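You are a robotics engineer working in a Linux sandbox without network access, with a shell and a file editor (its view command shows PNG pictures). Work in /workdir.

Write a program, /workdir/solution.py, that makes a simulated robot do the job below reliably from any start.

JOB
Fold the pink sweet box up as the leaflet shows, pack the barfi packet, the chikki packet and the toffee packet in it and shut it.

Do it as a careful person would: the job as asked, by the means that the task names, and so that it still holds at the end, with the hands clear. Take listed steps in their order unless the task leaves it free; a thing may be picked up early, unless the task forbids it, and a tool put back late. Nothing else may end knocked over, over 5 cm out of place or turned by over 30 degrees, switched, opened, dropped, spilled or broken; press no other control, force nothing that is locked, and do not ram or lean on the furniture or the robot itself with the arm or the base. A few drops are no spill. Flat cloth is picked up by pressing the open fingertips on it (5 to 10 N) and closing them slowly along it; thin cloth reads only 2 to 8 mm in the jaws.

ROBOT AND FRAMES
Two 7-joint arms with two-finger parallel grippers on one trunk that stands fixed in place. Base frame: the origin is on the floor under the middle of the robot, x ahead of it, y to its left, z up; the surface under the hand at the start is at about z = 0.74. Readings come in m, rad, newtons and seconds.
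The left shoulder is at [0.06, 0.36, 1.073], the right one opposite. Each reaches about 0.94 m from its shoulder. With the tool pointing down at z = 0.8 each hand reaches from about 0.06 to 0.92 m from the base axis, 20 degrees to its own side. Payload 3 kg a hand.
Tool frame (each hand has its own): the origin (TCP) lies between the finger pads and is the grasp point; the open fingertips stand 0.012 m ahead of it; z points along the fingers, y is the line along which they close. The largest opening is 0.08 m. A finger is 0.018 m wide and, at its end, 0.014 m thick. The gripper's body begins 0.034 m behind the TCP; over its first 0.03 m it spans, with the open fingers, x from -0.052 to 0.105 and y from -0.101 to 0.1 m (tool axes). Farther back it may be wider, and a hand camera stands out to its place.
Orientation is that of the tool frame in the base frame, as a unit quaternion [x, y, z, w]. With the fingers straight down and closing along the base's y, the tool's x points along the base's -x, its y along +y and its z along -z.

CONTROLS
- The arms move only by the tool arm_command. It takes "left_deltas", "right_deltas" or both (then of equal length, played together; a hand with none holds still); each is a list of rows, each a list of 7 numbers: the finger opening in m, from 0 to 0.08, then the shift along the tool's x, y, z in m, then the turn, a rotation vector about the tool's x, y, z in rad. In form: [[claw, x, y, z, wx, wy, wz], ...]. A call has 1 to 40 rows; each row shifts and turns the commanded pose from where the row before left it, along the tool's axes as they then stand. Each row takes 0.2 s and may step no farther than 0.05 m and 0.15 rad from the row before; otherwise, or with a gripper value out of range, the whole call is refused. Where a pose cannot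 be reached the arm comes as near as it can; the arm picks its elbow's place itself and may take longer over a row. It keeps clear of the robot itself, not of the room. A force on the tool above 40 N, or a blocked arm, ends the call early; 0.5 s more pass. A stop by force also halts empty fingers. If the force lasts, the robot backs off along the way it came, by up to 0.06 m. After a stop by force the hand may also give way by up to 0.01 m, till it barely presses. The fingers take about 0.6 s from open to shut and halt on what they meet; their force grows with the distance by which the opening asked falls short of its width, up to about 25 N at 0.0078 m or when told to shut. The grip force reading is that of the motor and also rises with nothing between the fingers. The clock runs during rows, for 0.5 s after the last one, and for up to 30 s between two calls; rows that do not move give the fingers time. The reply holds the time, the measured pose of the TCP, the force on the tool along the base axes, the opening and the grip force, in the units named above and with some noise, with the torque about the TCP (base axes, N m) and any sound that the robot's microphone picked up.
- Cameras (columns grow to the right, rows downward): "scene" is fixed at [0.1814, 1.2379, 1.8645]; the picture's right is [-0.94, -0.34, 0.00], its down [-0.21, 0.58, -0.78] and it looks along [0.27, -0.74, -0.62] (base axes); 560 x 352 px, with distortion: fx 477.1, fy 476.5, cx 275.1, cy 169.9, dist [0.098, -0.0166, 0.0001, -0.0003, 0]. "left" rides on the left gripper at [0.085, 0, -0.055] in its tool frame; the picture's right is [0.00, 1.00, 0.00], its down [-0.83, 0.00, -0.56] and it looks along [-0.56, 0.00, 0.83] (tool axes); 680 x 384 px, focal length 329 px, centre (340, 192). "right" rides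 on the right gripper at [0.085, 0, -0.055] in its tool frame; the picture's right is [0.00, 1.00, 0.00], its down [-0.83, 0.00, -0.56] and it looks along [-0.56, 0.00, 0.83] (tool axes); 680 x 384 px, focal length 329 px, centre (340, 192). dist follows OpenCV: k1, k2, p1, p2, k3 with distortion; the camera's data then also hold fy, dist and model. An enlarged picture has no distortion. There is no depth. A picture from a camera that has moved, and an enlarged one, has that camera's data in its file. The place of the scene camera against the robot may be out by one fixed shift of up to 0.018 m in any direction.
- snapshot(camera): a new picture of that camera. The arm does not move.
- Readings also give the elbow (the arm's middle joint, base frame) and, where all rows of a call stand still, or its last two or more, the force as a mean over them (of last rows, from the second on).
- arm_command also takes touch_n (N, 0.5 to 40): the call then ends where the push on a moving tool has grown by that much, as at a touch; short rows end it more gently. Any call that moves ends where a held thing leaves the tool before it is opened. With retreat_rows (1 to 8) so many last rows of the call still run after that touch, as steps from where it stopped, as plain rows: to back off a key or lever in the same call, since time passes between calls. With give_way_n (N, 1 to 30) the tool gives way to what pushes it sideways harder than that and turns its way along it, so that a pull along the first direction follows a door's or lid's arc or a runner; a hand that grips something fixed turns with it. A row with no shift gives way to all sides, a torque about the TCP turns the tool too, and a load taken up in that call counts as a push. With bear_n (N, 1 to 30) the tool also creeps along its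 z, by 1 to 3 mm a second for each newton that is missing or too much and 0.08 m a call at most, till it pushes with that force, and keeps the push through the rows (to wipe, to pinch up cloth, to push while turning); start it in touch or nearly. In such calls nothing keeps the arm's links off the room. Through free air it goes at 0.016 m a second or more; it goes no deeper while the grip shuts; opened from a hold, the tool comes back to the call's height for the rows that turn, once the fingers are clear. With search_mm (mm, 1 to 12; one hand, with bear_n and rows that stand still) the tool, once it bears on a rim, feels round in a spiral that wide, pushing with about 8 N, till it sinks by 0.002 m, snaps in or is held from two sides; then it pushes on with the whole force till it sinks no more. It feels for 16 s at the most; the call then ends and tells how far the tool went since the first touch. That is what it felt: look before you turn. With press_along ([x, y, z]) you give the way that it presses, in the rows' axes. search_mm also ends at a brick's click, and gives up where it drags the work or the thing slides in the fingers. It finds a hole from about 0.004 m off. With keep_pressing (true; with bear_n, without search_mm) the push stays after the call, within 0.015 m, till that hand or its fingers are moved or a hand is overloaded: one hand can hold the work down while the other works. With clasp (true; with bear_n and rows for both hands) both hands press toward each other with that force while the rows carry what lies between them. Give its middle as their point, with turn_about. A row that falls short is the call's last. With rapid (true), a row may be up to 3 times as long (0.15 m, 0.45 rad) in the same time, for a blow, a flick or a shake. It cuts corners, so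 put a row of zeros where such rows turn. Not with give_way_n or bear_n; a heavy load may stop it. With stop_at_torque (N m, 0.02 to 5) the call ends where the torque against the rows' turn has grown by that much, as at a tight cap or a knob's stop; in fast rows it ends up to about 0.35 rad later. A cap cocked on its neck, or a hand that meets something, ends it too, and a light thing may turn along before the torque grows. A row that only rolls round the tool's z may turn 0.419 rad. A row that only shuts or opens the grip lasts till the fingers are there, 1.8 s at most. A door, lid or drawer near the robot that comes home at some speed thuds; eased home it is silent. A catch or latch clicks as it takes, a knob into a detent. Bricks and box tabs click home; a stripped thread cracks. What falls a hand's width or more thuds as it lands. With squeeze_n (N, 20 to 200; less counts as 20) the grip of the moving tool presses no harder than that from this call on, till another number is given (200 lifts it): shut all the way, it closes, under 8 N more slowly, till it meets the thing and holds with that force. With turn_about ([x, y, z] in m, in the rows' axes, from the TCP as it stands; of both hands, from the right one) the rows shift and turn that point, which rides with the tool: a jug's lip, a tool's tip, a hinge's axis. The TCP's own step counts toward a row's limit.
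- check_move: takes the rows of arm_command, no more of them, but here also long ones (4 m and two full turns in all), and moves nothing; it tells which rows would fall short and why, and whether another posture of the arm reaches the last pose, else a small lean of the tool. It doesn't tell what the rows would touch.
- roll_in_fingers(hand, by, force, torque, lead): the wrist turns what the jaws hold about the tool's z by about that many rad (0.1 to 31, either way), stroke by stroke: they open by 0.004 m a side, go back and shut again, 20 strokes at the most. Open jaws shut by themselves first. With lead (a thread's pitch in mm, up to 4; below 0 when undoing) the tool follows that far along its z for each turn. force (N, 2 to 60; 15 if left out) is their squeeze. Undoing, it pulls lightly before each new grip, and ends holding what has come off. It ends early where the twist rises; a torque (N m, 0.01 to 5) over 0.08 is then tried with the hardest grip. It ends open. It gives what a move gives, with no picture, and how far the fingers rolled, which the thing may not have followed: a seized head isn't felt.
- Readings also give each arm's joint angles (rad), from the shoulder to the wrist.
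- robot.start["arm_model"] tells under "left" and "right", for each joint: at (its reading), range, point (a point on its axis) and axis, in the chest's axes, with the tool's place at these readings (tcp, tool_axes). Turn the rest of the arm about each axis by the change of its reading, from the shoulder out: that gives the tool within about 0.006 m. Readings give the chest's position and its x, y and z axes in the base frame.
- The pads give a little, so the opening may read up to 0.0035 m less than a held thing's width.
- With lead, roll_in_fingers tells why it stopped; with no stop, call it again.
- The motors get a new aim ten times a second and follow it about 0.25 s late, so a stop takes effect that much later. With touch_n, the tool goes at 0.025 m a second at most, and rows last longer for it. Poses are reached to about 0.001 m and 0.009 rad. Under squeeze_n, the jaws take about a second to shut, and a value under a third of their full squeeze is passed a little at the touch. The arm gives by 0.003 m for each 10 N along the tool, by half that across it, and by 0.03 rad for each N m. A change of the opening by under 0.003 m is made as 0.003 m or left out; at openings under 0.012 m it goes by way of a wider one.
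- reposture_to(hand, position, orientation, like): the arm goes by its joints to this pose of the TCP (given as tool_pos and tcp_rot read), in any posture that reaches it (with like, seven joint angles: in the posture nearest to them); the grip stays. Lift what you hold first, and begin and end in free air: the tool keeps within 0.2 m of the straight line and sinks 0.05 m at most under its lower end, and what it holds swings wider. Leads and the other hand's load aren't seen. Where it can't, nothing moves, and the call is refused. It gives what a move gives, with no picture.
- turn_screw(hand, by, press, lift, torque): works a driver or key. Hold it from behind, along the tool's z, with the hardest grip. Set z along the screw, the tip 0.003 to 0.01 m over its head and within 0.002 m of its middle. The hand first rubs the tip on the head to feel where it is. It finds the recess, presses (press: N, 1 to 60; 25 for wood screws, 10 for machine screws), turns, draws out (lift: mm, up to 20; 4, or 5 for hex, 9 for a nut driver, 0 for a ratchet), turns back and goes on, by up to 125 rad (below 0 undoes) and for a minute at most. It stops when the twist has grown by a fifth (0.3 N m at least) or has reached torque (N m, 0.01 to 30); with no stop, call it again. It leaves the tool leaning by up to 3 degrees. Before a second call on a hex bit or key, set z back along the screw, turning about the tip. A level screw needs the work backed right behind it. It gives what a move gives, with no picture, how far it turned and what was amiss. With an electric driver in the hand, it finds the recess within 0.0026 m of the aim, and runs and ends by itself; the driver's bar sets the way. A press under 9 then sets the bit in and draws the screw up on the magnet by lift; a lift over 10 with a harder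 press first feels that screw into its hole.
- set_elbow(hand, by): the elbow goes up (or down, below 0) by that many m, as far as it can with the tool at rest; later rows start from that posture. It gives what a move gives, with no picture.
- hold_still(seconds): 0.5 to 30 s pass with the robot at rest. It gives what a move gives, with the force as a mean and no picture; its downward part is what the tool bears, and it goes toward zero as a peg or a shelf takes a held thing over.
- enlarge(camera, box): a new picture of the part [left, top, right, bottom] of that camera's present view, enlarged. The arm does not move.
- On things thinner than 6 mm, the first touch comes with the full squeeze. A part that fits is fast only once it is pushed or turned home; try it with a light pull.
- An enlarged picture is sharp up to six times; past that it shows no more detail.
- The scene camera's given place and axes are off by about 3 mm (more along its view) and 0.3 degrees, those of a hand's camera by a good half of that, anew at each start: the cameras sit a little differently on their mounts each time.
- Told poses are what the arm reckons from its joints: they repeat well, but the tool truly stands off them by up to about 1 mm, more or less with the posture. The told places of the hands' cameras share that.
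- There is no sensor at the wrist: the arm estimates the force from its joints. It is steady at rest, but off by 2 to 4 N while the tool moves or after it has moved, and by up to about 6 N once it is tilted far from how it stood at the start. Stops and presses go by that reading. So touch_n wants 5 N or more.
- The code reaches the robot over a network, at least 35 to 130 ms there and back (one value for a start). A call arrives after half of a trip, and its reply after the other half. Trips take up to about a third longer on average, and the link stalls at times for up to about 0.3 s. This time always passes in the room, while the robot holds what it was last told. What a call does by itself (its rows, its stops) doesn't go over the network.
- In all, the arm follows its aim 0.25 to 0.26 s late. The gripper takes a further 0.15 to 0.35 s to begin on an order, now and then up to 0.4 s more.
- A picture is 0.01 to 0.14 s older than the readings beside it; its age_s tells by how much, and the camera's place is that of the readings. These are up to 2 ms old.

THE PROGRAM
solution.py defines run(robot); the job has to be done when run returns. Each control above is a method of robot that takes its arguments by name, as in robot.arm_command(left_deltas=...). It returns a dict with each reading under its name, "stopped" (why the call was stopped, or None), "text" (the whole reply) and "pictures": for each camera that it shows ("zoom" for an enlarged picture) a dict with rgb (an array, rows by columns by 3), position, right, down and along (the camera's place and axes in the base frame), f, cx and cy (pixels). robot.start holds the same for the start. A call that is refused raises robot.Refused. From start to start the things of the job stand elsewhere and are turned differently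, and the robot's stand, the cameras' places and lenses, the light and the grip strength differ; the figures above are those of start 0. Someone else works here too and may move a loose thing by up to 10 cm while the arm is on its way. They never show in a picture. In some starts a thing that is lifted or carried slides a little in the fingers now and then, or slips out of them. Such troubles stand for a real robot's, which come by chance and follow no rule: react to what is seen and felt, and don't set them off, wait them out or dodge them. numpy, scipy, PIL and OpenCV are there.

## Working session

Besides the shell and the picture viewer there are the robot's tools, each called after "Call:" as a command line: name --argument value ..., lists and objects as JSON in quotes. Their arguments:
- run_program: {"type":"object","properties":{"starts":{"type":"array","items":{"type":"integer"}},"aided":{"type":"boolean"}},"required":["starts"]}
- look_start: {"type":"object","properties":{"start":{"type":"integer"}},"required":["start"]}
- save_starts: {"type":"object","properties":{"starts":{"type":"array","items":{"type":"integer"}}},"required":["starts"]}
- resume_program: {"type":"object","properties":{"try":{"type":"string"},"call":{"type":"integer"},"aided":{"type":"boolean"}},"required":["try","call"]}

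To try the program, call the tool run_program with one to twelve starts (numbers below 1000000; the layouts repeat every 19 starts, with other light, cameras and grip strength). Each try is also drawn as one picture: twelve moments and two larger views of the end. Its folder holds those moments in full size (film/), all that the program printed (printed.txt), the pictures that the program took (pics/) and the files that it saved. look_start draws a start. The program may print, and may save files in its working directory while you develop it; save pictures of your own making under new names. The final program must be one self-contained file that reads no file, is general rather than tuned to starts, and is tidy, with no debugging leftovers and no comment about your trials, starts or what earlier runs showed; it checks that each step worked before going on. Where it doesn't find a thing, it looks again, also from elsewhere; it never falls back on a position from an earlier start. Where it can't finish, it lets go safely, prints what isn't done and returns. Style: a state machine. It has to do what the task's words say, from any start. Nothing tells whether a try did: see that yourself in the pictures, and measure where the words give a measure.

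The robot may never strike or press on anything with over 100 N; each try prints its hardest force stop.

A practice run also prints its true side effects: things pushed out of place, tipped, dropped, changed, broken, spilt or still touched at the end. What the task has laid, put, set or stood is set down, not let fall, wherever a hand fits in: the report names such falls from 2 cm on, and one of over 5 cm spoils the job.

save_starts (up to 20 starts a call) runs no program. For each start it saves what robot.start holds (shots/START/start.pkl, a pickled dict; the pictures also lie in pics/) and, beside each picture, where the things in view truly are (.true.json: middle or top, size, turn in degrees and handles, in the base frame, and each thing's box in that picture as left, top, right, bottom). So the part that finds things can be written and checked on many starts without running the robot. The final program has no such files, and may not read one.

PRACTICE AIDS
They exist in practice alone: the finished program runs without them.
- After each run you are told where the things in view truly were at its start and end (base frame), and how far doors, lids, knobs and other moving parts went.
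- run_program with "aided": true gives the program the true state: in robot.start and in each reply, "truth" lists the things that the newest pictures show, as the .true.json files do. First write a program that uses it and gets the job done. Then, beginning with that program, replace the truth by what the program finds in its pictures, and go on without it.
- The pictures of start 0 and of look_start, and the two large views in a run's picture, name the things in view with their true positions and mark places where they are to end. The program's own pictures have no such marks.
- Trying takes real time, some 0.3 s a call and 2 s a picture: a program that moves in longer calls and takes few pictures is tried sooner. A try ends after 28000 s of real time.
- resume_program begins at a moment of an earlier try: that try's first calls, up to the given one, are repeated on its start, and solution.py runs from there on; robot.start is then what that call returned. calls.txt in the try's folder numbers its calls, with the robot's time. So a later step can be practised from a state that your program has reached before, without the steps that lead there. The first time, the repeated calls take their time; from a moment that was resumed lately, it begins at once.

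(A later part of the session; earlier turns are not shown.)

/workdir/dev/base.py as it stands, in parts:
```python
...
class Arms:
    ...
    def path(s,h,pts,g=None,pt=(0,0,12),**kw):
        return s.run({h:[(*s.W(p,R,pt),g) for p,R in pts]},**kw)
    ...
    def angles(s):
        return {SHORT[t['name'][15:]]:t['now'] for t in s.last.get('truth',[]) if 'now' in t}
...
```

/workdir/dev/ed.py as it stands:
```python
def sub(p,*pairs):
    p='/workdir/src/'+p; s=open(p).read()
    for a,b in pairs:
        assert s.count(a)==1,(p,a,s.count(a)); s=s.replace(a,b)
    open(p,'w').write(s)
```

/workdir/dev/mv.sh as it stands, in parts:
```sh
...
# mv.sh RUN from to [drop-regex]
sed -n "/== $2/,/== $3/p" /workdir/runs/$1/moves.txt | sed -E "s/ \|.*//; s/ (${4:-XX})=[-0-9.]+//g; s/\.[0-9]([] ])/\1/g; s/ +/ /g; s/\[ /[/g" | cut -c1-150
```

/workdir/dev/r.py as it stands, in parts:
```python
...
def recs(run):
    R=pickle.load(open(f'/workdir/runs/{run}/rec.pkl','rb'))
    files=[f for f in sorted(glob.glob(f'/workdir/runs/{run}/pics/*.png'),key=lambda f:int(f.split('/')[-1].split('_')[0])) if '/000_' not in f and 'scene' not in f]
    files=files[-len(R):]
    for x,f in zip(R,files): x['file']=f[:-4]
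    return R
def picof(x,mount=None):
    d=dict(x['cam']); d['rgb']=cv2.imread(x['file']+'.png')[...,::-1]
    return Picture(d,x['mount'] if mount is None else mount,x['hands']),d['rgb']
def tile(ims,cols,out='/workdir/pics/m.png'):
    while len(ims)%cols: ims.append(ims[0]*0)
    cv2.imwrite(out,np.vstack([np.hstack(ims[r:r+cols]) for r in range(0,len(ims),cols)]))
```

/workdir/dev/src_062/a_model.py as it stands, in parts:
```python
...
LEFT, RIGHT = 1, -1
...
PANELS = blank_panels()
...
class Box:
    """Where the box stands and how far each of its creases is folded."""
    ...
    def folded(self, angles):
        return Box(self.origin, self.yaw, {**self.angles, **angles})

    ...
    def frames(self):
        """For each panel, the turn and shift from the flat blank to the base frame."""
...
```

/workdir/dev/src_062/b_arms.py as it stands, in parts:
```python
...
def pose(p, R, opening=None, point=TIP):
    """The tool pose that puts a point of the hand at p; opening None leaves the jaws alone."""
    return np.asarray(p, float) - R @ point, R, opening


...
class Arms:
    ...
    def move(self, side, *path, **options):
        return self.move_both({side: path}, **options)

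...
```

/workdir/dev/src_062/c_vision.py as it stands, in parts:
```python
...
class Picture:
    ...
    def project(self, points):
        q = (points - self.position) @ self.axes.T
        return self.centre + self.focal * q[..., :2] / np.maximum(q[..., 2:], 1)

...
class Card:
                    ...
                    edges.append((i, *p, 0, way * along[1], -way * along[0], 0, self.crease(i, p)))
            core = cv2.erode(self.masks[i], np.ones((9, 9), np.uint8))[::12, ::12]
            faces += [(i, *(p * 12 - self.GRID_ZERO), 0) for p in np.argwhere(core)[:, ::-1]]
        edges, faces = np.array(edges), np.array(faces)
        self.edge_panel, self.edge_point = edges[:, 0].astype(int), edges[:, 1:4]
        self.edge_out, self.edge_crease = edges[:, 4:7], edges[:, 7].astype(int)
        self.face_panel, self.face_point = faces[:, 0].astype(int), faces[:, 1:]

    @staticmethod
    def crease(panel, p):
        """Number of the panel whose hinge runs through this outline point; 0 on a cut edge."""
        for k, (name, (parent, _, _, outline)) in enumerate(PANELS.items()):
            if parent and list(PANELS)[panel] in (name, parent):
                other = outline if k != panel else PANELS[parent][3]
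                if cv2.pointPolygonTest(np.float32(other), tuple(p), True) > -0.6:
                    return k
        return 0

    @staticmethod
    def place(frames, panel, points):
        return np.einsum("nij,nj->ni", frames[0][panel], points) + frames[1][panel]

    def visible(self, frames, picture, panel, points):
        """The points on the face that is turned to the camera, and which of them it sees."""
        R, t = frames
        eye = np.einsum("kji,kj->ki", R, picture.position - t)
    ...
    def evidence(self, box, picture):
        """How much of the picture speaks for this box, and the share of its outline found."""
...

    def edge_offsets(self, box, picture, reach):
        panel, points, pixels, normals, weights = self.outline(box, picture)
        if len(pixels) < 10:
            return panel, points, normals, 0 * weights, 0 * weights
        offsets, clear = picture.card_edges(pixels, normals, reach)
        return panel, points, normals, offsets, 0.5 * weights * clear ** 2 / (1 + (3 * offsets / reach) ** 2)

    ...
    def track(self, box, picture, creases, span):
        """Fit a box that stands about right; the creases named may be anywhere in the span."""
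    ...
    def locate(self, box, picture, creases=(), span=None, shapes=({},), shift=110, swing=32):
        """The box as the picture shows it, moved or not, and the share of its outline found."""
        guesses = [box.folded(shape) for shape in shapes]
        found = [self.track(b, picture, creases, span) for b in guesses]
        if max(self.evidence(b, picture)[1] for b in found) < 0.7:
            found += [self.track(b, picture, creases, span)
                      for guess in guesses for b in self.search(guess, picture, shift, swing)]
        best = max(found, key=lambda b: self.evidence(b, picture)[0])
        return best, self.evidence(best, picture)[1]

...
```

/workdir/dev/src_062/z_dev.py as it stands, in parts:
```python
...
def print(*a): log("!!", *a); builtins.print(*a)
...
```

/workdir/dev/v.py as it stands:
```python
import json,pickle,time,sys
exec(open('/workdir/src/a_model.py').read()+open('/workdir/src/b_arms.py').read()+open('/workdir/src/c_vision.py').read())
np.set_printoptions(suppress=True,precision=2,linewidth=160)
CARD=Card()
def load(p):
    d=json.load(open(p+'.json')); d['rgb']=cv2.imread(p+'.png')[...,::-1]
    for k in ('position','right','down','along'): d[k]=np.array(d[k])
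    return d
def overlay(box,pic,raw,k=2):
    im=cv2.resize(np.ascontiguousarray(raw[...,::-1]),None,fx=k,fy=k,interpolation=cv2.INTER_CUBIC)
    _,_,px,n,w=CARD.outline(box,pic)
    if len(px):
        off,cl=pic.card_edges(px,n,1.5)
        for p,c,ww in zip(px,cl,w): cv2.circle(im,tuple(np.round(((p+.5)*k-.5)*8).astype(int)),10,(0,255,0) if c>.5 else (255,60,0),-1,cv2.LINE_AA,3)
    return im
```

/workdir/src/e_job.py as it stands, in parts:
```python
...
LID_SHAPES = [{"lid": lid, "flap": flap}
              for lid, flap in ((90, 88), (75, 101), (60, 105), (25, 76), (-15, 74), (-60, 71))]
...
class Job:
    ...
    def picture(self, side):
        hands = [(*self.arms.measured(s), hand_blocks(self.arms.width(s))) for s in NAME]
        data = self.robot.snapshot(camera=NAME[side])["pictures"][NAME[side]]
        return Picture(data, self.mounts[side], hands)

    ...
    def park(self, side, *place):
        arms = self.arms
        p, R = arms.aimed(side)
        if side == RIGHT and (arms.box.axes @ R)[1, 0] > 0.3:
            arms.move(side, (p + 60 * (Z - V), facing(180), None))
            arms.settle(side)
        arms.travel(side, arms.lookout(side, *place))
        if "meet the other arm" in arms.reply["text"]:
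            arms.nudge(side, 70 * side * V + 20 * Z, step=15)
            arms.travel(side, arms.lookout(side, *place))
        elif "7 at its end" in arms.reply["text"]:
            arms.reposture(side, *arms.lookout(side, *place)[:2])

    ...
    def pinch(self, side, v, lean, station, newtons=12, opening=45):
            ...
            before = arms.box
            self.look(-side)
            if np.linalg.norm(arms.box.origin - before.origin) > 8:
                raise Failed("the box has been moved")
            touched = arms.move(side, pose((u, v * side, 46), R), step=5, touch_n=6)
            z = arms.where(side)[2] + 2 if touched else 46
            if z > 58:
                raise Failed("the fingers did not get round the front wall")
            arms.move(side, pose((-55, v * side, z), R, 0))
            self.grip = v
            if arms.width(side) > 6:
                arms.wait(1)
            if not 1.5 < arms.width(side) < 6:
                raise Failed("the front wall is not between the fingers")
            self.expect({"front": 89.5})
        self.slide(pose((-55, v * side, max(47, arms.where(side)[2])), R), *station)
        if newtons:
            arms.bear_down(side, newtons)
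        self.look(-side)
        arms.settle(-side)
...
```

```bash
cd /workdir && cat > solution.py <<'E'
def run(robot):
    print("\n".join(l[:170] for l in robot.start["text"].split("\n") if not l.startswith(("truth", "chest"))))
    for t in robot.start.get("truth", []):
        if t["name"] in ("pink sweet box", "pink sweet box front wall", "pink sweet box lid", "pink sweet box tuck flap", "pink sweet box left outer wall"):
            print({k: t[k] for k in t if k in ("name", "centre", "yaw", "tilt", "now", "pivot")})
E
sed -n '/== tuck/,$p' runs/064_start102/moves.txt | sed -E "s/ \|.*//; s/ (lfe|rfe|lbe|rbe|lo|ro|lt|rt|li|ri|F|B)=[-0-9.]+//g; s/\.[0-9]([] ])/\1/g; s/ +/ /g; s/\[ /[/g" | cut -c1-150; tail -62 runs/063_start102/calls.txt | tr '\n' ';'; echo; tail -50 runs/064_start102/calls.txt | tr '\n' ';'
```

```text
== tuck the flap in
#490 822 l[10 199 229] F[0 -0 0] g79 lw=85 rw=90 true[0 -0] -0.1
#492 827 r[9 -200 229] F[1 -1 1. ] g80 lw=85 rw=90 true[0 -0] -0.1
#493 827 r[9 -200 229] F[1. -2. 0] g80 lw=85 rw=90 true[0 -0] -0.1
#494 elbow right [132. -179. 1335] [208 -316 1361. ] [0.007, 0.258, 0.552, 2.051, 0.024, 0.78, -1.049]
#495 833 r[-60 -32 110. ] F[1. -0 1] g25 rw=90 true[0 -0] -0.1
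#496 834 l[10. 199 229] F[0 -0 0] g79 rw=90 true[0 -0] -0.1
#498 838 r[-58 -33 45. ] F[1 -0 0] g25 true[0 -0] 0.0
#499 839 r[-54 -33 45] F[2 -1 1] g2 true[-0. -1] -0.0
#500 840 r[-54 -33. 45] F[1 -0 8] g2 true[-0. -1] -0.0
#501 841 r[-54. -33. 45] F[-0 -2 11] g2 true[-0. -1] -0.0
#502 842 r[-54. -33. 45] F[0 -1 11] g2 true[-0. -1] -0.0
#503 843 l[9 199 229] F[0 -0 0] g79 true[-0. -1] -0.0
#505 846 l[188 29 170] F[-0 -0 0] g49 T=70 lw=85 L=-64 true[0 -0] 0.2
#506 850 l[79 29 162] F[8 -0 7] g49 T=110 lw=85 L=-27 rw=90 true[0 -0] 0.3
#507 851 r[-54 -32 45] F[0 1 3. ] g2 T=110 lw=85 L=-27 rw=90 true[0 -0] 0.3
#508 852 r[-54 -33 43] F[0 -0 -0] g29 T=113 lw=85 L=-28 rw=90 true[-0 -0] 0.8
#509 853 r[-54. -34 94. ] F[-1 -0 -2] g29 T=112 lw=85 L=-36 rw=90 true[-7 -7] 8.1
#510 855 r[-99 -220 180] F[2. 0 1] g29 T=115 lw=85 L=-36 rw=90 true[-7 -7] 8.2
#511 861 l[-18 30 94] F[0 0 4] g50 T=127 lw=88 L=53 rw=90 true[-5. -4] 6.2
#512 864 l[-35 30 82] F[2 -1 5. ] g66 T=100 lw=89 L=76 rw=90 true[-7 -3] 6.6
#514 868 l[-39 31 101] F[2 -1 0. ] g66 T=100 lw=89 L=77 rw=90 true[-7 -3] 6.6
#515 870 l[-39 29 199] F[0 -1 1] g66 T=100 lw=89 L=77 rw=90 true[-7 -3] 6.6
#516 871 l[8 199 229] F[-1 -0 -0] g80 lw=89 rw=90 true[-7 -3] 6.7
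== press the lid shut
#518 878 l[29. 197 229. ] F[-0 1 -0] g80 lw=89 rw=90 true[1 -0] 0.7
#520 882 l[-16. -0 100] F[1 -0 1] g0 T=100 lw=89 L=77 rw=90 true[1 -0] 0.3
#521 886 l[-21 0 71] F[-2. 1 7] g0 T=88 lw=89 L=91 rw=90 true[1 -0] 0.4
#523 894 l[-21 0 83] F[0 -0. -0] g0 T=88 lw=89 L=91 rw=90 true[1 -0] 0.4
#524 896 l[-21 0. 200. ] F[0 -1 -0] g0 T=88 lw=89 L=91 rw=90 true[1 -0] 0.4
#525 897 l[29 197 229. ] F[1 -0 -1] g79 lw=89 rw=90 true[1 -0] 0.5
#527 899 l[32 197 229] F[1 0 -0] g79 lw=89 rw=90 true[-1 -0] -0.3
#528 900 r[-118 -204 180] F[1. -0. 0] g41 lw=89 rw=90 true[-1 -0] -0.3
#529 902 r[-118 -204 250] F[2. -1 1] g41 lw=89 L=91 rw=90 true[-1 -0] -0.3
#530 903 r[-119 -205. 259] F[1 -1 0] g41 lw=89 L=91 rw=90 true[-1 -0] -0.2
#531 904 r[-12 -199 230] F[1 -0 2] g80 lw=89 rw=90 true[-1 -0] -0.3
483 809.0 s reposture_to;484 809.9 s arm_command;485 810.0 s snapshot;486 813.4 s arm_command;487 813.5 s snapshot;488 816.7 s arm_command;489 816.8 s snapshot;490 821.2 s arm_command;491 824.8 s arm_command;492 826.5 s arm_command;493 827.6 s arm_command;494 830.0 s arm_command;495 832.0 s arm_command;496 833.6 s arm_command;497 834.4 s arm_command;498 835.2 s arm_command;499 835.4 s snapshot;500 841.3 s arm_command;501 842.1 s arm_command;502 845.8 s reposture_to;503 848.2 s arm_command;504 849.1 s arm_command;505 849.3 s snapshot;506 852.6 s arm_command;507 853.9 s arm_command;508 854.8 s arm_command;509 855.6 s arm_command;510 856.6 s arm_command;511 858.5 s arm_command;512 859.6 s arm_command;513 860.4 s arm_command;514 861.2 s arm_command;515 862.0 s arm_command;516 862.1 s snapshot;517 863.8 s reposture_to;518 866.4 s arm_command;519 870.4 s arm_command;520 871.4 s arm_command;521 872.7 s arm_command;522 873.9 s arm_command;523 875.9 s arm_command;524 881.9 s arm_command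;525 884.1 s arm_command;526 886.8 s hold_still;527 888.8 s arm_command;528 890.4 s arm_command;529 892.0 s arm_command;530 892.1 s snapshot;531 898.6 s arm_command;532 898.8 s snapshot;533 907.5 s arm_command;534 911.1 s arm_command;535 917.7 s hold_still;536 919.4 s arm_command;537 921.2 s arm_command;538 923.7 s arm_command;539 923.9 s snapshot;540 926.2 s arm_command;541 927.4 s arm_command;542 929.1 s arm_command;543 929.9 s arm_command;544 931.1 s arm_command;
482 808.4 s hold_still;483 810.5 s arm_command;484 813.3 s arm_command;485 814.5 s reposture_to;486 815.4 s arm_command;487 815.5 s snapshot;488 819.0 s arm_command;489 819.1 s snapshot;490 822.4 s arm_command;491 822.5 s snapshot;492 827.1 s arm_command;493 827.9 s arm_command;494 831.3 s reposture_to;495 833.8 s arm_command;496 834.6 s arm_command;497 834.8 s snapshot;498 838.2 s arm_command;499 839.5 s arm_command;500 840.7 s arm_command;501 841.5 s arm_command;502 842.3 s arm_command;503 843.1 s arm_command;504 843.3 s snapshot;505 846.2 s arm_command;506 850.3 s arm_command;507 851.3 s arm_command;508 852.5 s arm_command;509 853.7 s arm_command;510 855.7 s arm_command;511 861.8 s arm_command;512 864.0 s arm_command;513 866.6 s hold_still;514 868.6 s arm_command;515 870.2 s arm_command;516 871.8 s arm_command;517 871.9 s snapshot;518 878.5 s arm_command;519 878.6 s snapshot;520 882.4 s arm_command;521 886.0 s arm_command;522 892.6 s hold_still;523 894.3 s arm_command;524 896.1 s arm_command;525 897.9 s arm_command;526 898.0 s snapshot;527 899.7 s arm_command;528 900.9 s arm_command;529 902.6 s arm_command;530 903.4 s arm_command;531 904.6 s arm_command;
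```

Call:
resume_program --try "063_start101" --call 269 --aided true

```text
start 101: the program ran to its end; ended at 458 s after 0 calls; force stops 0; side effects: none; picture: runs/065_start101/film.png
truly, at the start (base frame, m): pink sweet box middle [0.612, 0.23, 0.741], turned -43.0 degrees; barfi packet middle [0.692, -0.379, 0.758], turned 15.0 degrees; pink sweet box inside top [0.615, 0.233, 0.743], turned -43.0 degrees; chikki packet middle [0.67, -0.297, 0.758], turned 15.0 degrees; toffee packet middle [0.648, -0.215, 0.758], turned 15.0 degrees; sweets board middle [0.67, -0.297, 0.745], turned 15.0 degrees; pink sweet box left front ear middle [0.469, 0.244, 0.741], turned to -0.0 degrees (shut 90.0, open 0.0); pink sweet box front wall middle [0.551, 0.165, 0.741], turned to 0.0 degrees (shut 90.0, open 0.0); pink sweet box left outer wall middle [0.519, 0.319, 0.741], turned to -0.0 degrees (shut 90.0, open 0.0); pink sweet box left wall top middle [0.491, 0.345, 0.741], turned to 0.0 degrees (shut 90.0, open 0.0); pink sweet box left inner wall middle [0.463, 0.372, 0.741], turned to 0.0 degrees (shut 90.0, open 0.0); pink sweet box right front ear middle [0.635, 0.088, 0.741], turned to -0.0 degrees (shut 90.0, open 0.0); pink sweet box left back ear middle [0.59, 0.372, 0.741], turned to 0.0 degrees (shut 90.0, open 0.0); pink sweet box back wall middle [0.674, 0.295, 0.741], turned to -0.0 degrees (shut 90.0, open 0.0); pink sweet box right outer wall middle [0.706, 0.141, 0.741], turned to -0.0 degrees (shut 90.0, open 0.0); pink sweet box right wall top middle [0.734, 0.114, 0.741], turned to 0.0 degrees (shut 90.0, open 0.0)
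truly, at the end (base frame, m): pink sweet box middle [0.585, 0.178, 0.741], turned -90.0 degrees; pink sweet box inside top [0.589, 0.178, 0.743], turned -90.0 degrees; chikki packet middle [0.67, -0.297, 0.758], turned 15.0 degrees; toffee packet middle [0.648, -0.215, 0.758], turned 15.0 degrees; pink sweet box left front ear middle [0.554, 0.268, 0.776], turned to 89.5 degrees (shut 90.0, open 0.0); pink sweet box left inner wall middle [0.585, 0.264, 0.778], turned to 89.1 degrees (shut 90.0, open 0.0); pink sweet box left wall top middle [0.585, 0.268, 0.813], turned to 90.3 degrees (shut 90.0, open 0.0); pink sweet box left outer wall middle [0.585, 0.271, 0.777], turned to 89.6 degrees (shut 90.0, open 0.0); pink sweet box front wall middle [0.531, 0.177, 0.777], turned to 89.9 degrees (shut 90.0, open 0.0); pink sweet box left back ear middle [0.616, 0.268, 0.776], turned to 89.5 degrees (shut 90.0, open 0.0); pink sweet box back wall middle [0.64, 0.178, 0.777], turned to 88.1 degrees (shut 90.0, open 0.0); pink sweet box left lid wing middle [0.641, 0.286, 0.864], turned to 1.4 degrees (shut 90.0, open 0.0); pink sweet box lid middle [0.642, 0.178, 0.865], turned to 1.1 degrees (shut 90.0, open 0.0); pink sweet box right lid wing middle [0.643, 0.069, 0.864], turned to -1.4 degrees (shut 90.0, open 0.0); pink sweet box right front ear middle [0.555, 0.086, 0.776], turned to 85.8 degrees (shut 90.0, open 0.0); pink sweet box right back ear middle [0.616, 0.085, 0.776], turned to 82.8 degrees (shut 90.0, open 0.0)
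truly, parts that move: pink sweet box left front ear turns from 90 (shut) to 0 (open) degrees: -0 at the start, -8 to 147.9 on the way, 89.5 at the end; pink sweet box front wall turns from 90 (shut) to 0 (open) degrees: 0 at the start, 0 to 140.4 on the way, 89.9 at the end; pink sweet box left outer wall turns from 90 (shut) to 0 (open) degrees: -0 at the start, -0 to 90.4 on the way, 89.6 at the end; pink sweet box left wall top turns from 90 (shut) to 0 (open) degrees: 0 at the start, 0 to 99.2 on the way, 90.3 at the end; pink sweet box left inner wall turns from 90 (shut) to 0 (open) degrees: 0 at the start, 0 to 102.1 on the way, 89.1 at the end; pink sweet box right front ear turns from 90 (shut) to 0 (open) degrees: -0 at the start, -8 to 145.5 on the way, 85.8 at the end; pink sweet box left back ear turns from 90 (shut) to 0 (open) degrees: 0 at the start, -28 to 148.2 on the way, 89.5 at the end; pink sweet box back wall turns from 90 (shut) to 0 (open) degrees: -0 at the start, -0 to 148.4 on the way, 88.1 at the end
t: 457.9
left_tool_pos: [0.5273, 0.2421, 0.7977]
left_tcp_rot: [0.7, 0.697, -0.11, 0.11]
left_force: [-0.2, 1.8, -0.3]
left_ft_torque: [-0.17, -0.16, 0.09]
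left_gripper_width: 0.0446
left_grip_force: 0.1
left_joint angles: [-0.279, 0.407, 0.475, 2.454, 0.442, 0.3, -1.838]
left_elbow: [0.2549, 0.3768, 1.334]
right_tool_pos: [0.5945, -0.0255, 0.9823]
right_tcp_rot: [0.706, -0.703, -0.059, -0.063]
right_force: [-0.8, 0.4, 0.6]
right_ft_torque: [-0.12, 0.01, 0.03]
right_gripper_width: 0.0799
right_grip_force: 0.0
right_joint angles: [0.002, 0.346, 0.565, 1.941, -0.049, 0.813, -1.012]
right_elbow: [0.232, -0.3161, 1.3469]
left joints allow a turn about the tool's z of: [2.967, -4.189]
{'name': 'pink sweet box', 'centre': [0.585, 0.178, 0.741], 'yaw': -90.0, 'tilt': 0}
{'name': 'pink sweet box left outer wall', 'centre': [0.585, 0.271, 0.777], 'pivot': [0.585, 0.271, 0.741], 'now': 89.6}
{'name': 'pink sweet box front wall', 'centre': [0.531, 0.177, 0.777], 'pivot': [0.531, 0.177, 0.741], 'now': 89.9}
{'name': 'pink sweet box lid', 'centre': [0.642, 0.178, 0.865], 'pivot': [0.641, 0.178, 0.812], 'now': 1.1}
```

Call:
resume_program --try "063_start101" --call 270 --aided true

```text
start 101: the program ran to its end; ended at 459 s after 0 calls; force stops 1, the hardest at 40 N; side effects: none; picture: runs/066_start101/film.png
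truly, at the start (base frame, m): pink sweet box middle [0.612, 0.23, 0.741], turned -43.0 degrees; barfi packet middle [0.692, -0.379, 0.758], turned 15.0 degrees; pink sweet box inside top [0.615, 0.233, 0.743], turned -43.0 degrees; chikki packet middle [0.67, -0.297, 0.758], turned 15.0 degrees; toffee packet middle [0.648, -0.215, 0.758], turned 15.0 degrees; sweets board middle [0.67, -0.297, 0.745], turned 15.0 degrees; pink sweet box left front ear middle [0.469, 0.244, 0.741], turned to -0.0 degrees (shut 90.0, open 0.0); pink sweet box front wall middle [0.551, 0.165, 0.741], turned to 0.0 degrees (shut 90.0, open 0.0); pink sweet box left outer wall middle [0.519, 0.319, 0.741], turned to -0.0 degrees (shut 90.0, open 0.0); pink sweet box left wall top middle [0.491, 0.345, 0.741], turned to 0.0 degrees (shut 90.0, open 0.0); pink sweet box left inner wall middle [0.463, 0.372, 0.741], turned to 0.0 degrees (shut 90.0, open 0.0); pink sweet box right front ear middle [0.635, 0.088, 0.741], turned to -0.0 degrees (shut 90.0, open 0.0); pink sweet box left back ear middle [0.59, 0.372, 0.741], turned to 0.0 degrees (shut 90.0, open 0.0); pink sweet box back wall middle [0.674, 0.295, 0.741], turned to -0.0 degrees (shut 90.0, open 0.0); pink sweet box right outer wall middle [0.706, 0.141, 0.741], turned to -0.0 degrees (shut 90.0, open 0.0); pink sweet box right wall top middle [0.734, 0.114, 0.741], turned to 0.0 degrees (shut 90.0, open 0.0)
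truly, at the end (base frame, m): pink sweet box middle [0.583, 0.178, 0.741], turned -90.0 degrees; barfi packet middle [0.692, -0.379, 0.758], turned 15.0 degrees; pink sweet box inside top [0.587, 0.178, 0.743], turned -90.0 degrees; chikki packet middle [0.67, -0.297, 0.758], turned 15.0 degrees; toffee packet middle [0.648, -0.215, 0.758], turned 15.0 degrees; pink sweet box left front ear middle [0.553, 0.268, 0.776], turned to 89.5 degrees (shut 90.0, open 0.0); pink sweet box left inner wall middle [0.583, 0.264, 0.778], turned to 89.1 degrees (shut 90.0, open 0.0); pink sweet box left wall top middle [0.583, 0.268, 0.813], turned to 90.3 degrees (shut 90.0, open 0.0); pink sweet box left outer wall middle [0.583, 0.271, 0.777], turned to 89.6 degrees (shut 90.0, open 0.0); pink sweet box front wall middle [0.529, 0.178, 0.777], turned to 90.1 degrees (shut 90.0, open 0.0); pink sweet box left back ear middle [0.614, 0.268, 0.776], turned to 89.5 degrees (shut 90.0, open 0.0); pink sweet box back wall middle [0.638, 0.178, 0.777], turned to 88.2 degrees (shut 90.0, open 0.0); pink sweet box left lid wing middle [0.64, 0.286, 0.864], turned to 1.4 degrees (shut 90.0, open 0.0); pink sweet box lid middle [0.64, 0.178, 0.865], turned to 0.9 degrees (shut 90.0, open 0.0); pink sweet box right lid wing middle [0.64, 0.069, 0.864], turned to -1.4 degrees (shut 90.0, open 0.0); pink sweet box right front ear middle [0.552, 0.086, 0.776], turned to 85.8 degrees (shut 90.0, open 0.0)
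truly, parts that move: pink sweet box left front ear turns from 90 (shut) to 0 (open) degrees: -0 at the start, -0 to 89.5 on the way, 89.5 at the end; pink sweet box front wall turns from 90 (shut) to 0 (open) degrees: 0 at the start, 0 to 90.1 on the way, 90.1 at the end; pink sweet box left outer wall turns from 90 (shut) to 0 (open) degrees: -0 at the start, -0 to 89.6 on the way, 89.6 at the end; pink sweet box left wall top turns from 90 (shut) to 0 (open) degrees: 0 at the start, 0 to 90.3 on the way, 90.3 at the end; pink sweet box left inner wall turns from 90 (shut) to 0 (open) degrees: 0 at the start, 0 to 89.1 on the way, 89.1 at the end; pink sweet box right front ear turns from 90 (shut) to 0 (open) degrees: -0 at the start, -0 to 85.8 on the way, 85.8 at the end; pink sweet box left back ear turns from 90 (shut) to 0 (open) degrees: 0 at the start, 0 to 89.5 on the way, 89.5 at the end; pink sweet box back wall turns from 90 (shut) to 0 (open) degrees: -0 at the start, -0 to 88.2 on the way, 88.2 at the end
t: 459.1
left_tool_pos: [0.5295, 0.2424, 0.7977]
left_tcp_rot: [0.7, 0.697, -0.11, 0.109]
left_force: [-0.1, 0.1, 0.9]
left_ft_torque: [0.04, 0.0, -0.06]
left_gripper_width: 0.004
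left_grip_force: 0.1
left_joint angles: [-0.274, 0.408, 0.469, 2.447, 0.436, 0.304, -1.833]
left_elbow: [0.2559, 0.3758, 1.334]
right_tool_pos: [0.5947, -0.0255, 0.9821]
right_tcp_rot: [0.706, -0.703, -0.059, -0.063]
right_force: [-0.3, 0.9, 0.2]
right_ft_torque: [-0.23, 0.01, 0.03]
right_gripper_width: 0.0799
right_grip_force: 0.0
right_joint angles: [0.002, 0.346, 0.565, 1.941, -0.049, 0.813, -1.012]
right_elbow: [0.232, -0.3161, 1.3469]
left joints allow a turn about the tool's z of: [2.967, -4.363]
stops so far: 1, the hardest at 40 N
stopped in row 1 (left hand): the force on the tool passed its limit at 40 N (the readings are from after the stop); the commanded pose is now the measured one
{'name': 'pink sweet box', 'centre': [0.583, 0.178, 0.741], 'yaw': -90.0, 'tilt': 0}
{'name': 'pink sweet box left outer wall', 'centre': [0.583, 0.271, 0.777], 'pivot': [0.583, 0.271, 0.741], 'now': 89.6}
{'name': 'pink sweet box front wall', 'centre': [0.529, 0.178, 0.777], 'pivot': [0.529, 0.178, 0.741], 'now': 90.1}
{'name': 'pink sweet box lid', 'centre': [0.64, 0.178, 0.865], 'pivot': [0.639, 0.178, 0.812], 'now': 0.9}
```

```bash
cd /workdir && cat dev/r.py; cat dev/t11.py; grep -c snapshot runs/063_start102/calls.txt; ls runs/063_start102/pics/*.png | tail -14; grep snapshot runs/063_start102/calls.txt | tail -12; sed -n '/== tuck/,$p' runs/064_start102/log.txt
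```

```text
exec(open('/workdir/dev/v.py').read())
import glob
def recs(run):
    R=pickle.load(open(f'/workdir/runs/{run}/rec.pkl','rb'))
    files=[f for f in sorted(glob.glob(f'/workdir/runs/{run}/pics/*.png'),key=lambda f:int(f.split('/')[-1].split('_')[0])) if '/000_' not in f and 'scene' not in f]
    files=files[-len(R):]
    for x,f in zip(R,files): x['file']=f[:-4]
    return R
def picof(x,mount=None):
    d=dict(x['cam']); d['rgb']=cv2.imread(x['file']+'.png')[...,::-1]
    return Picture(d,x['mount'] if mount is None else mount,x['hands']),d['rgb']
def tile(ims,cols,out='/workdir/pics/m.png'):
    while len(ims)%cols: ims.append(ims[0]*0)
    cv2.imwrite(out,np.vstack([np.hstack(ims[r:r+cols]) for r in range(0,len(ims),cols)]))
exec(open('/workdir/dev/r.py').read())
ims=[]
for run in sys.argv[1:]:
    for x in recs(run)[-3:]:
        pic,raw=picof(x); b=Box(*x['out']); ims.append(overlay(b,pic,raw,1)[20:330,120:620])
        print(run,x['call'],round(b.angles['lid']),[(l,round(CARD.evidence(CARD.track(b.folded(dict(lid=l,flap=f)),pic,(),None),pic)[0]),round(CARD.evidence(b.folded(dict(lid=l,flap=f)),pic)[0])) for l,f in ((90,88),(75,100),(62,105),(25,76))])
tile(ims,3)
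77
runs/063_start102/pics/513_left.png
runs/063_start102/pics/516_right.png
runs/063_start102/pics/518_right.png
runs/063_start102/pics/520_right.png
runs/063_start102/pics/528_left.png
runs/063_start102/pics/539_left.png
runs/063_start102/pics/541_left.png
runs/063_start102/pics/543_left.png
runs/063_start102/pics/553_left.png
runs/063_start102/pics/559_left.png
runs/063_start102/pics/571_left.png
runs/063_start102/pics/585_left.png
runs/063_start102/pics/588_left.png
runs/063_start102/pics/595_left.png
465 777.5 s snapshot
467 779.2 s snapshot
475 793.5 s snapshot
485 810.0 s snapshot
487 813.5 s snapshot
489 816.8 s snapshot
499 835.4 s snapshot
505 849.3 s snapshot
516 862.1 s snapshot
530 892.1 s snapshot
532 898.8 s snapshot
539 923.9 s snapshot
== tuck the flap in #489 t=819
  look#491l 0.77 at [558.7 165.5] 0.1 true[ 0.3 -0.8] -0.1 B=89 L=-62 rw=97/90 
  look#497l 0.78 at [558.  165.4] -0.0 true[ 0.8 -0.6] 0.0 B=89 L=-63 rw=97/90 
  look#504l 0.72 at [557.4 164.5] -0.3 true[ 0.6 -0.5] 0.3 B=89 L=-63 
  look#517l 0.79 at [548.4 162.2] 5.7 true[ 1.1 -0.9] 0.7 B=89 L=79 lw=86/89 rw=96/90 5.7s
== press the lid shut #517 t=872
  look#519l 0.71 at [547.8 161.8] 5.9 true[ 1.7 -0.5] 0.5 B=89 L=79 lw=86/89 rw=96/90 
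  look#526l 0.75 at [550.9 162.3] 6.7 true[-1.5 -0.7] -0.3 B=89 L=91 lw=86/89 rw=96/90 
== end #526 t=898
!! The box is packed and shut.
```

```bash
cd /workdir && cat dev/v.py | head -40; cat > dev/t12.py <<'E'
exec(open('/workdir/dev/r.py').read())
import json,time
R=recs('064_start102'); x=[r for r in R if r['call']==491][0]
ims=[]
for n in (539,543,553):
    f=f'/workdir/runs/063_start102/pics/{n}_left'
    cam=json.load(open(f+'.json')); 
    y=dict(x,file=f,cam={**x['cam'],**{k:cam[k] for k in ('position','right','down','along')}})
    pic,raw=picof(y); b=Box(*x['box'])
    print(n,np.round(cam['position'],3),np.round(x['cam']['position'],3))
    o,s=CARD.locate(b,pic,shapes=LID_SHAPES); print(o.origin,o.yaw,s,o.angles['lid'],o.angles['flap'])
    for sh in LID_SHAPES:
        t=CARD.track(b.folded(sh),pic,(),None); print('   ',sh,round(t.angles['lid']),np.round(CARD.evidence(t,pic),2))
    ims.append(overlay(o,pic,raw,1))
tile(ims,2)
E
python3 dev/t12.py
```

```text
import json,pickle,time,sys
exec(open('/workdir/src/a_model.py').read()+open('/workdir/src/b_arms.py').read()+open('/workdir/src/c_vision.py').read())
np.set_printoptions(suppress=True,precision=2,linewidth=160)
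CARD=Card()
def load(p):
    d=json.load(open(p+'.json')); d['rgb']=cv2.imread(p+'.png')[...,::-1]
    for k in ('position','right','down','along'): d[k]=np.array(d[k])
    return d
def overlay(box,pic,raw,k=2):
    im=cv2.resize(np.ascontiguousarray(raw[...,::-1]),None,fx=k,fy=k,interpolation=cv2.INTER_CUBIC)
    _,_,px,n,w=CARD.outline(box,pic)
    if len(px):
        off,cl=pic.card_edges(px,n,1.5)
        for p,c,ww in zip(px,cl,w): cv2.circle(im,tuple(np.round(((p+.5)*k-.5)*8).astype(int)),10,(0,255,0) if c>.5 else (255,60,0),-1,cv2.LINE_AA,3)
    return im
539 [0.56 0.46 1.02] [0.57 0.46 1.02]Traceback (most recent call last):
  File "/workdir/dev/t12.py", line 11, in <module>
    o,s=CARD.locate(b,pic,shapes=LID_SHAPES); print(o.origin,o.yaw,s,o.angles['lid'],o.angles['flap'])
                                 ^^^^^^^^^^
NameError: name 'LID_SHAPES' is not defined
```

View /workdir/pics/m.png

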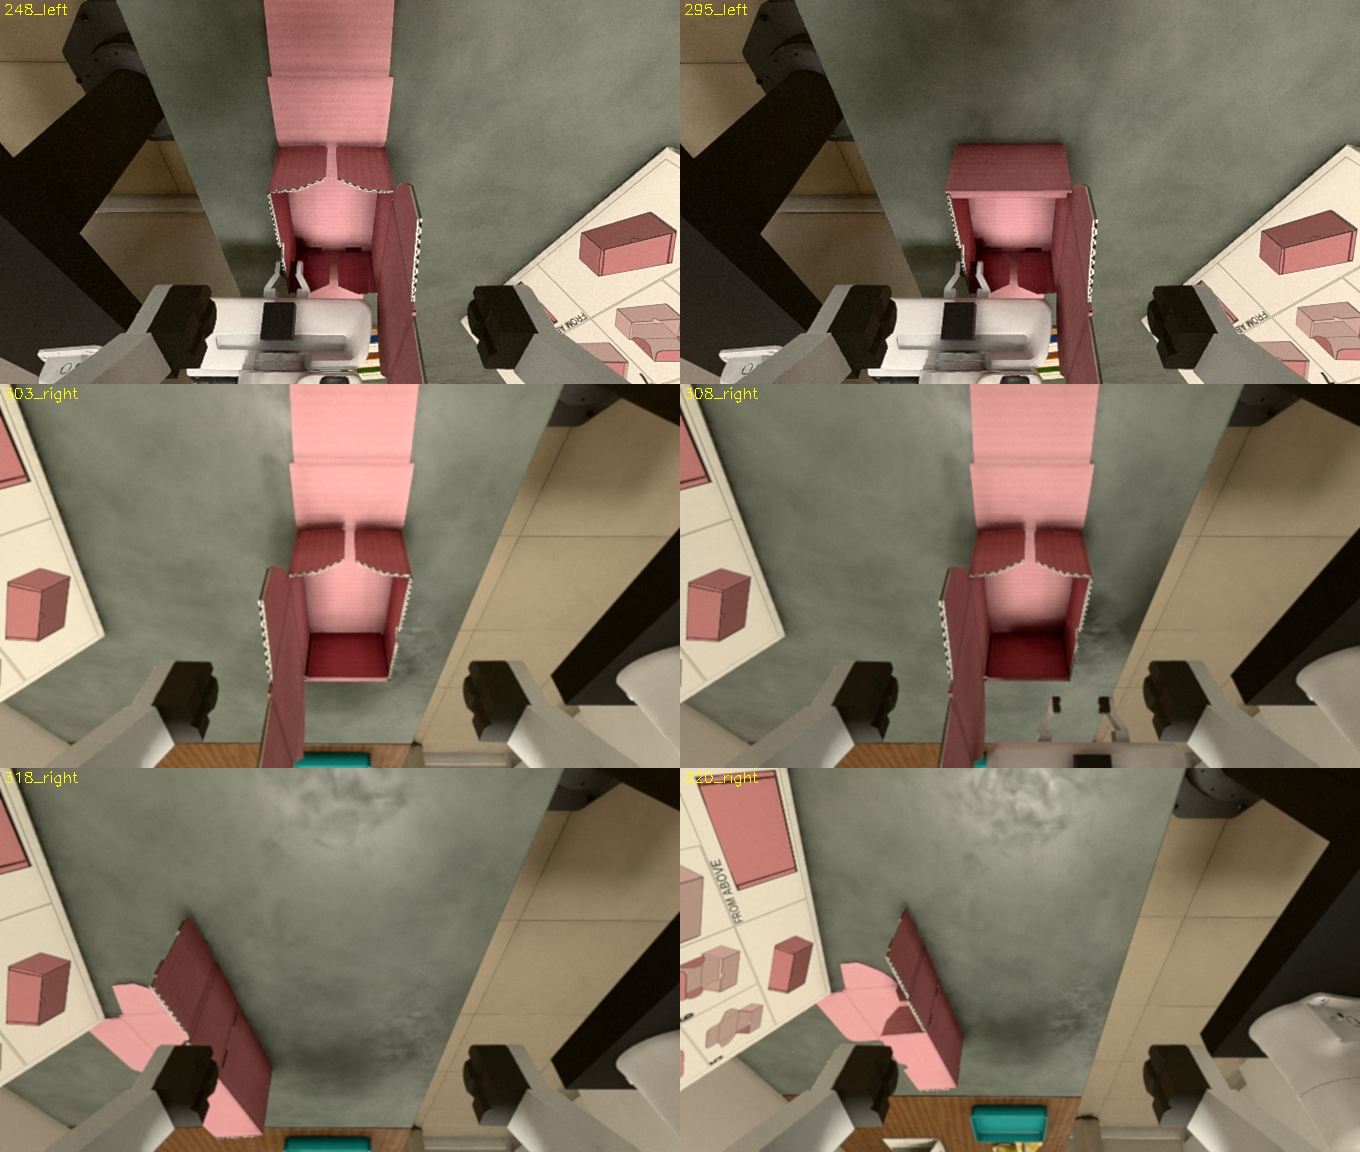

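```bash
cd /workdir && sed -i '2a LID_SHAPES = [{"lid": lid, "flap": flap} for lid, flap in ((90, 88), (75, 101), (60, 105), (25, 76), (-15, 74), (-60, 71))]' dev/t12.py && python3 dev/t12.py
```

```text
539 [0.56 0.46 1.02] [0.57 0.46 1.02]
[554.54 166.03 739.71] -0.18041387022591027 0.7743554584905651 -62.43107112571829 67.00852752102315
    {'lid': 90, 'flap': 88} 91 [55.16  0.78]
    {'lid': 75, 'flap': 101} 91 [54.42  0.78]
    {'lid': 60, 'flap': 105} 61 [15.18  0.63]
    {'lid': 25, 'flap': 76} 6 [2.83 0.58]
    {'lid': -15, 'flap': 74} -34 [2.57 0.63]
    {'lid': -60, 'flap': 71} -62 [72.22  0.77]
543 [0.56 0.46 1.02] [0.57 0.46 1.02]
[554.79 166.29 739.71] -0.18826705141418923 0.7739379806859263 -62.3504698945436 67.03515687680891
    {'lid': 90, 'flap': 88} 91 [55.03  0.78]
    {'lid': 75, 'flap': 101} 91 [54.85  0.78]
    {'lid': 60, 'flap': 105} 61 [17.34  0.65]
    {'lid': 25, 'flap': 76} 6 [-0.27  0.56]
    {'lid': -15, 'flap': 74} -33 [0.59 0.62]
    {'lid': -60, 'flap': 71} -62 [71.11  0.77]
553 [0.57 0.46 1.02] [0.57 0.46 1.02]
[536.64 169.31 739.71] 3.1942080119137097 0.760072414742324 -59.44972521756388 72.29497277850406
    {'lid': 90, 'flap': 88} 91 [6.11 0.53]
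    {'lid': 75, 'flap': 101} 91 [2.94 0.51]
    {'lid': 60, 'flap': 105} 83 [-13.6   0.4]
    {'lid': 25, 'flap': 76} 13 [-56.29   0.36]
    {'lid': -15, 'flap': 74} -9 [-49.82   0.36]
    {'lid': -60, 'flap': 71} -51 [-46.39   0.34]
```

View /workdir/pics/m.png

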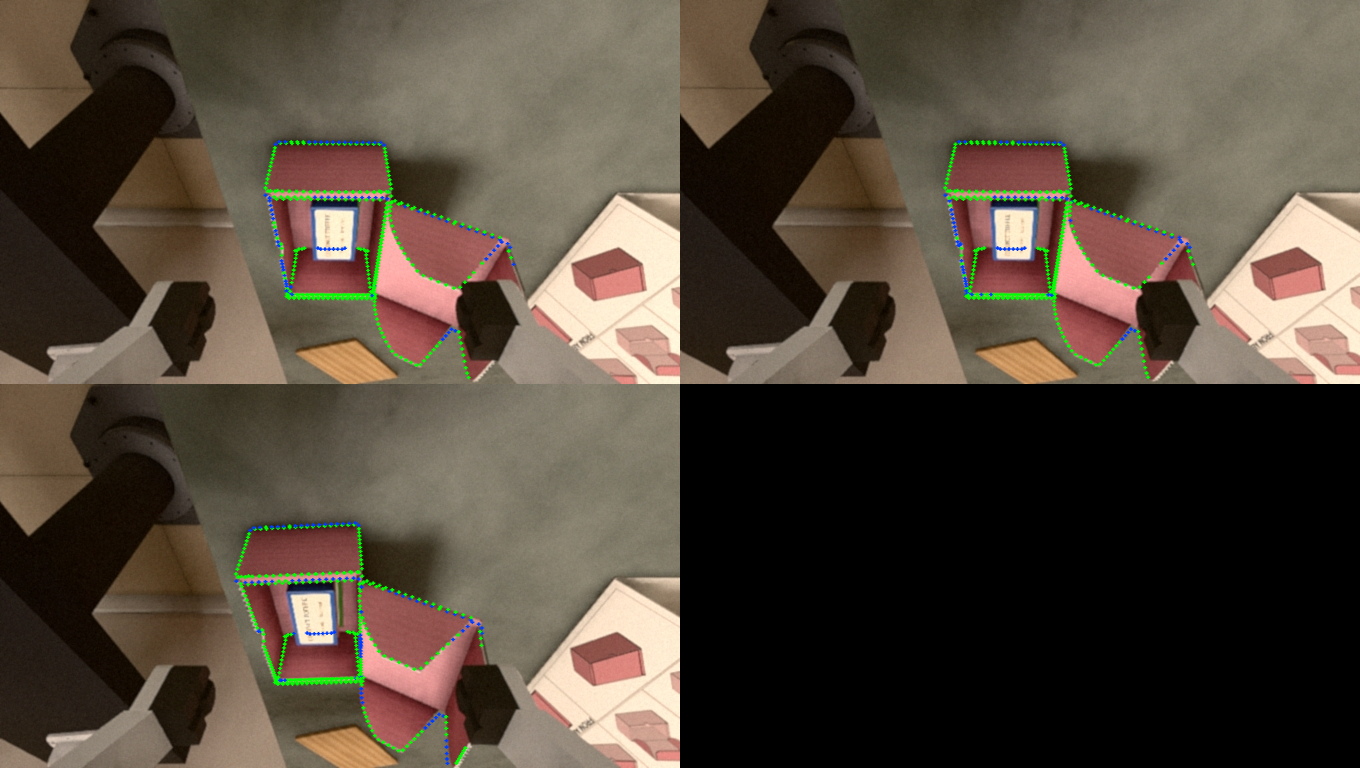

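```bash
cd /workdir && cat dev/ed.py; python3 - <<'E'
import sys; sys.path.insert(0,'dev')
from ed import sub
sub('src/c_vision.py',
('''    def edge_offsets(self, box, picture, reach):''','''    @staticmethod
    def pink_covered(box, picture):
        """How many pink pixels lie within the box's silhouette."""
        mask = np.zeros(picture.layers.shape[:2], np.uint8)
        for (*_, outline), R, t in zip(PANELS.values(), *box.frames()):
            pixels = picture.project(np.array(outline) @ R.T[:2] + t)
            cv2.fillPoly(mask, [np.round(pixels).astype(np.int32)], 1)
        return picture.layers[..., 2][mask > 0].sum()

    def edge_offsets(self, box, picture, reach):'''))
E
for r in runs/06[0-4]_*; do echo -n "$r $(ls $r/pics 2>/dev/null | wc -l) $(ls $r/rec.pkl 2>/dev/null | wc -l); "; done; echo
cat > dev/t13.py <<'E'
exec(open('/workdir/dev/r.py').read())
LID_SHAPES = [{"lid": lid, "flap": flap} for lid, flap in ((90, 88), (75, 101), (60, 105), (25, 76), (-15, 74), (-60, 71))]
for run in sys.argv[1:]:
    try: R=recs(run); st=[eval(l,{'inf':1e9}) for l in open(f'/workdir/runs/{run}/states.txt')]
    except Exception as e: continue
    c=[s['calls'] for s in st if s['step'].startswith('tuck')]
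    if not c: continue
    for x in R:
        if x['call']<c[0] or 'out' not in x or 'file' not in x: continue
        T=[t['now'] for t in x['truth'] if t['name']=='pink sweet box lid']
        pic,raw=picof(x); b=Box(*x['box'])
        if pic.hands[1][0][2]<880: continue
        f=[CARD.track(b.folded(s),pic,(),None) for s in LID_SHAPES]
        if max(CARD.evidence(t,pic)[1] for t in f)<0.7:
            o=Box(*x['out']); f=[CARD.track(o.folded(s),pic,(),None) for s in LID_SHAPES]
        print(run[:3],run[9:],x['call'],T,' '.join(f"{t.angles['lid']:.0f}:{CARD.evidence(t,pic)[0]:.0f}/{(CARD.pink_covered(t,pic)-CARD.pink_covered(f[0],pic))/100:.0f}" for t in f),flush=True)
E
python3 dev/t13.py $(ls runs | grep -E '^06[0124]_')
```

```text
def sub(p,*pairs):
    p='/workdir/src/'+p; s=open(p).read()
    for a,b in pairs:
        assert s.count(a)==1,(p,a,s.count(a)); s=s.replace(a,b)
    open(p,'w').write(s)
runs/060_start38 0 1; runs/060_start39 0 1; runs/060_start42 0 1; runs/060_start44 0 1; runs/060_start46 0 1; runs/060_start47 0 1; runs/060_start48 0 1; runs/060_start49 0 1; runs/060_start51 0 1; runs/060_start54 0 1; runs/060_start69 0 1; runs/060_start74 0 1; runs/061_start49 14 1; runs/062_start48 14 1; runs/063_start100 158 0; runs/063_start101 140 0; runs/063_start102 160 0; runs/063_start103 158 0; runs/063_start104 158 0; runs/063_start105 158 0; runs/063_start106 158 0; runs/063_start107 172 0; runs/063_start108 158 0; runs/063_start109 162 0; runs/064_start101 158 1; runs/064_start102 158 1; Traceback (most recent call last):
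  File "<stdin>", line 3, in <module>
  File "/workdir/dev/ed.py", line 2, in sub
    p='/workdir/src/'+p; s=open(p).read()
                           ~~~~^^^
FileNotFoundError: [Errno 2] No such file or directory: '/workdir/src/src/c_vision.py'
Traceback (most recent call last):
  File "/workdir/dev/t13.py", line 16, in <module>
    print(run[:3],run[9:],x['call'],T,' '.join(f"{t.angles['lid']:.0f}:{CARD.evidence(t,pic)[0]:.0f}/{(CARD.pink_covered(t,pic)-CARD.pink_covered(f[0],pic))/100:.0f}" for t in f),flush=True)
                                      ~~~~~~~~^^^^^^^^^^^^^^^^^^^^^^^^^^^^^^^^^^^^^^^^^^^^^^^^^^^^^^^^^^^^^^^^^^^^^^^^^^^^^^^^^^^^^^^^^^^^^^^^^^^^^^^^^^^^^^^^^^^^^^^^^^^^^^^^^^^^
  File "/workdir/dev/t13.py", line 16, in <genexpr>
    print(run[:3],run[9:],x['call'],T,' '.join(f"{t.angles['lid']:.0f}:{CARD.evidence(t,pic)[0]:.0f}/{(CARD.pink_covered(t,pic)-CARD.pink_covered(f[0],pic))/100:.0f}" for t in f),flush=True)
                                                                                                       ^^^^^^^^^^^^^^^^^
AttributeError: 'Card' object has no attribute 'pink_covered'
```

```bash
cd /workdir && python3 - <<'E'
import sys; sys.path.insert(0,'dev')
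from ed import sub
sub('c_vision.py',
('''    def edge_offsets(self, box, picture, reach):''','''    @staticmethod
    def pink_covered(box, picture):
        """How many pink pixels lie within the box's silhouette."""
        mask = np.zeros(picture.layers.shape[:2], np.uint8)
        for (*_, outline), R, t in zip(PANELS.values(), *box.frames()):
            pixels = picture.project(np.array(outline) @ R.T[:2] + t)
            cv2.fillPoly(mask, [np.round(pixels).astype(np.int32)], 1)
        return picture.layers[..., 2][mask > 0].sum()

    def edge_offsets(self, box, picture, reach):'''))
E
python3 dev/t13.py $(ls runs | grep -E '^06[124]_'); mkdir -p keep; for r in runs/063_start10* runs/064_start10*; do cp -r $r keep/; done; du -sh keep
```

```text
061 49 499 [] 91:63/0 91:61/0 84:30/-1 7:-5/10 -36:7/101 -64:99/144
061 49 524 [] 76:58/0 76:60/0 76:58/-1 4:-50/-15 1:-50/-15 -46:-75/-4
061 49 526 [] 76:58/0 76:61/0 76:62/0 8:-86/-9 8:-84/-9 -56:-49/-1
061 49 533 [] 91:90/0 91:90/0 86:62/0 47:-24/1 3:1/0 -54:-11/8
062 48 485 [] 92:62/0 92:61/-0 85:34/-1 6:1/14 -34:12/102 -63:93/147
062 48 510 [] 78:53/0 78:57/0 78:55/-0 6:-35/-9 4:-53/-11 -67:-57/-6
062 48 512 [] 78:53/0 78:58/0 78:60/0 12:-89/-6 9:-38/-4 -60:-55/-6
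062 48 519 [] 90:89/0 91:90/-0 83:56/0 12:-61/0 6:-5/0 -57:-21/-0
064 101 488 [] 92:56/0 92:50/-0 69:25/1 8:2/16 -30:8/102 -61:81/150
064 101 514 [] 77:53/0 77:55/-0 77:56/0 6:-87/-11 6:-83/-10 -66:-51/-10
064 101 516 [] 77:52/0 77:57/0 77:57/0 9:-78/-8 9:-32/-7 -60:-50/-8
064 101 523 [] 91:85/0 91:85/-0 85:56/1 9:-56/1 6:3/0 -51:-18/0
064 102 491 [] 92:55/0 92:54/0 60:14/1 11:-7/2 -34:3/99 -62:67/139
064 102 517 [] 79:50/0 79:51/-0 79:52/-0 46:-36/-1 3:-78/-8 -58:-58/-9
064 102 519 [] 79:47/0 79:50/-0 79:50/-1 46:-43/-1 6:-76/-7 -55:-43/-7
064 102 526 [] 91:69/0 91:63/0 84:38/0 46:-49/0 6:-60/0 -45:-18/-0
381M	keep
```

```bash
cd /workdir && python3 - <<'E'
import sys; sys.path.insert(0,'dev')
from ed import sub
sub('c_vision.py',
('''        best = max(found, key=lambda b: self.evidence(b, picture)[0])
''','''        best = max(found, key=lambda b: self.evidence(b, picture)[0] + self.pink_covered(b, picture) / 200)
'''))
sub('e_job.py',
('''            arms.move(side, pose((-55, v * side, z), R, 0))
            self.grip = v
''','''            self.grip = v
            arms.move(side, pose((-55, v * side, z), R, 0))
'''),
('''        arms = self.arms
        self.park(RIGHT)
        if arms.box.angles["lid"] < -45:
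''','''        arms = self.arms
        if arms.box.angles["lid"] > 50:
            return
        self.park(RIGHT)
        if arms.box.angles["lid"] < -45:
'''))
E
grep -n "self.grip\|self.holder" src/e_job.py
```

```text
20:        self.holder, self.grip = None, None
80:        if side == self.holder:
96:        arms, side, grip = self.arms, self.holder, self.grip
97:        self.holder = self.grip = None
107:        if (self.holder, self.grip) == (side, "press"):
111:        self.holder, self.grip = side, "press"
117:        if (self.holder, self.grip) != (side, v) or arms.width(side) < 1.5:
124:            self.holder, self.grip = side, "press"
133:            self.grip = v
148:        arms, side = self.arms, self.holder
162:        for side in sorted(NAME, key=lambda s: s == self.holder):
163:            if side == self.holder:
220:        self.grip = "press"
299:        if self.holder:
302:            self.holder = self.grip = None
```

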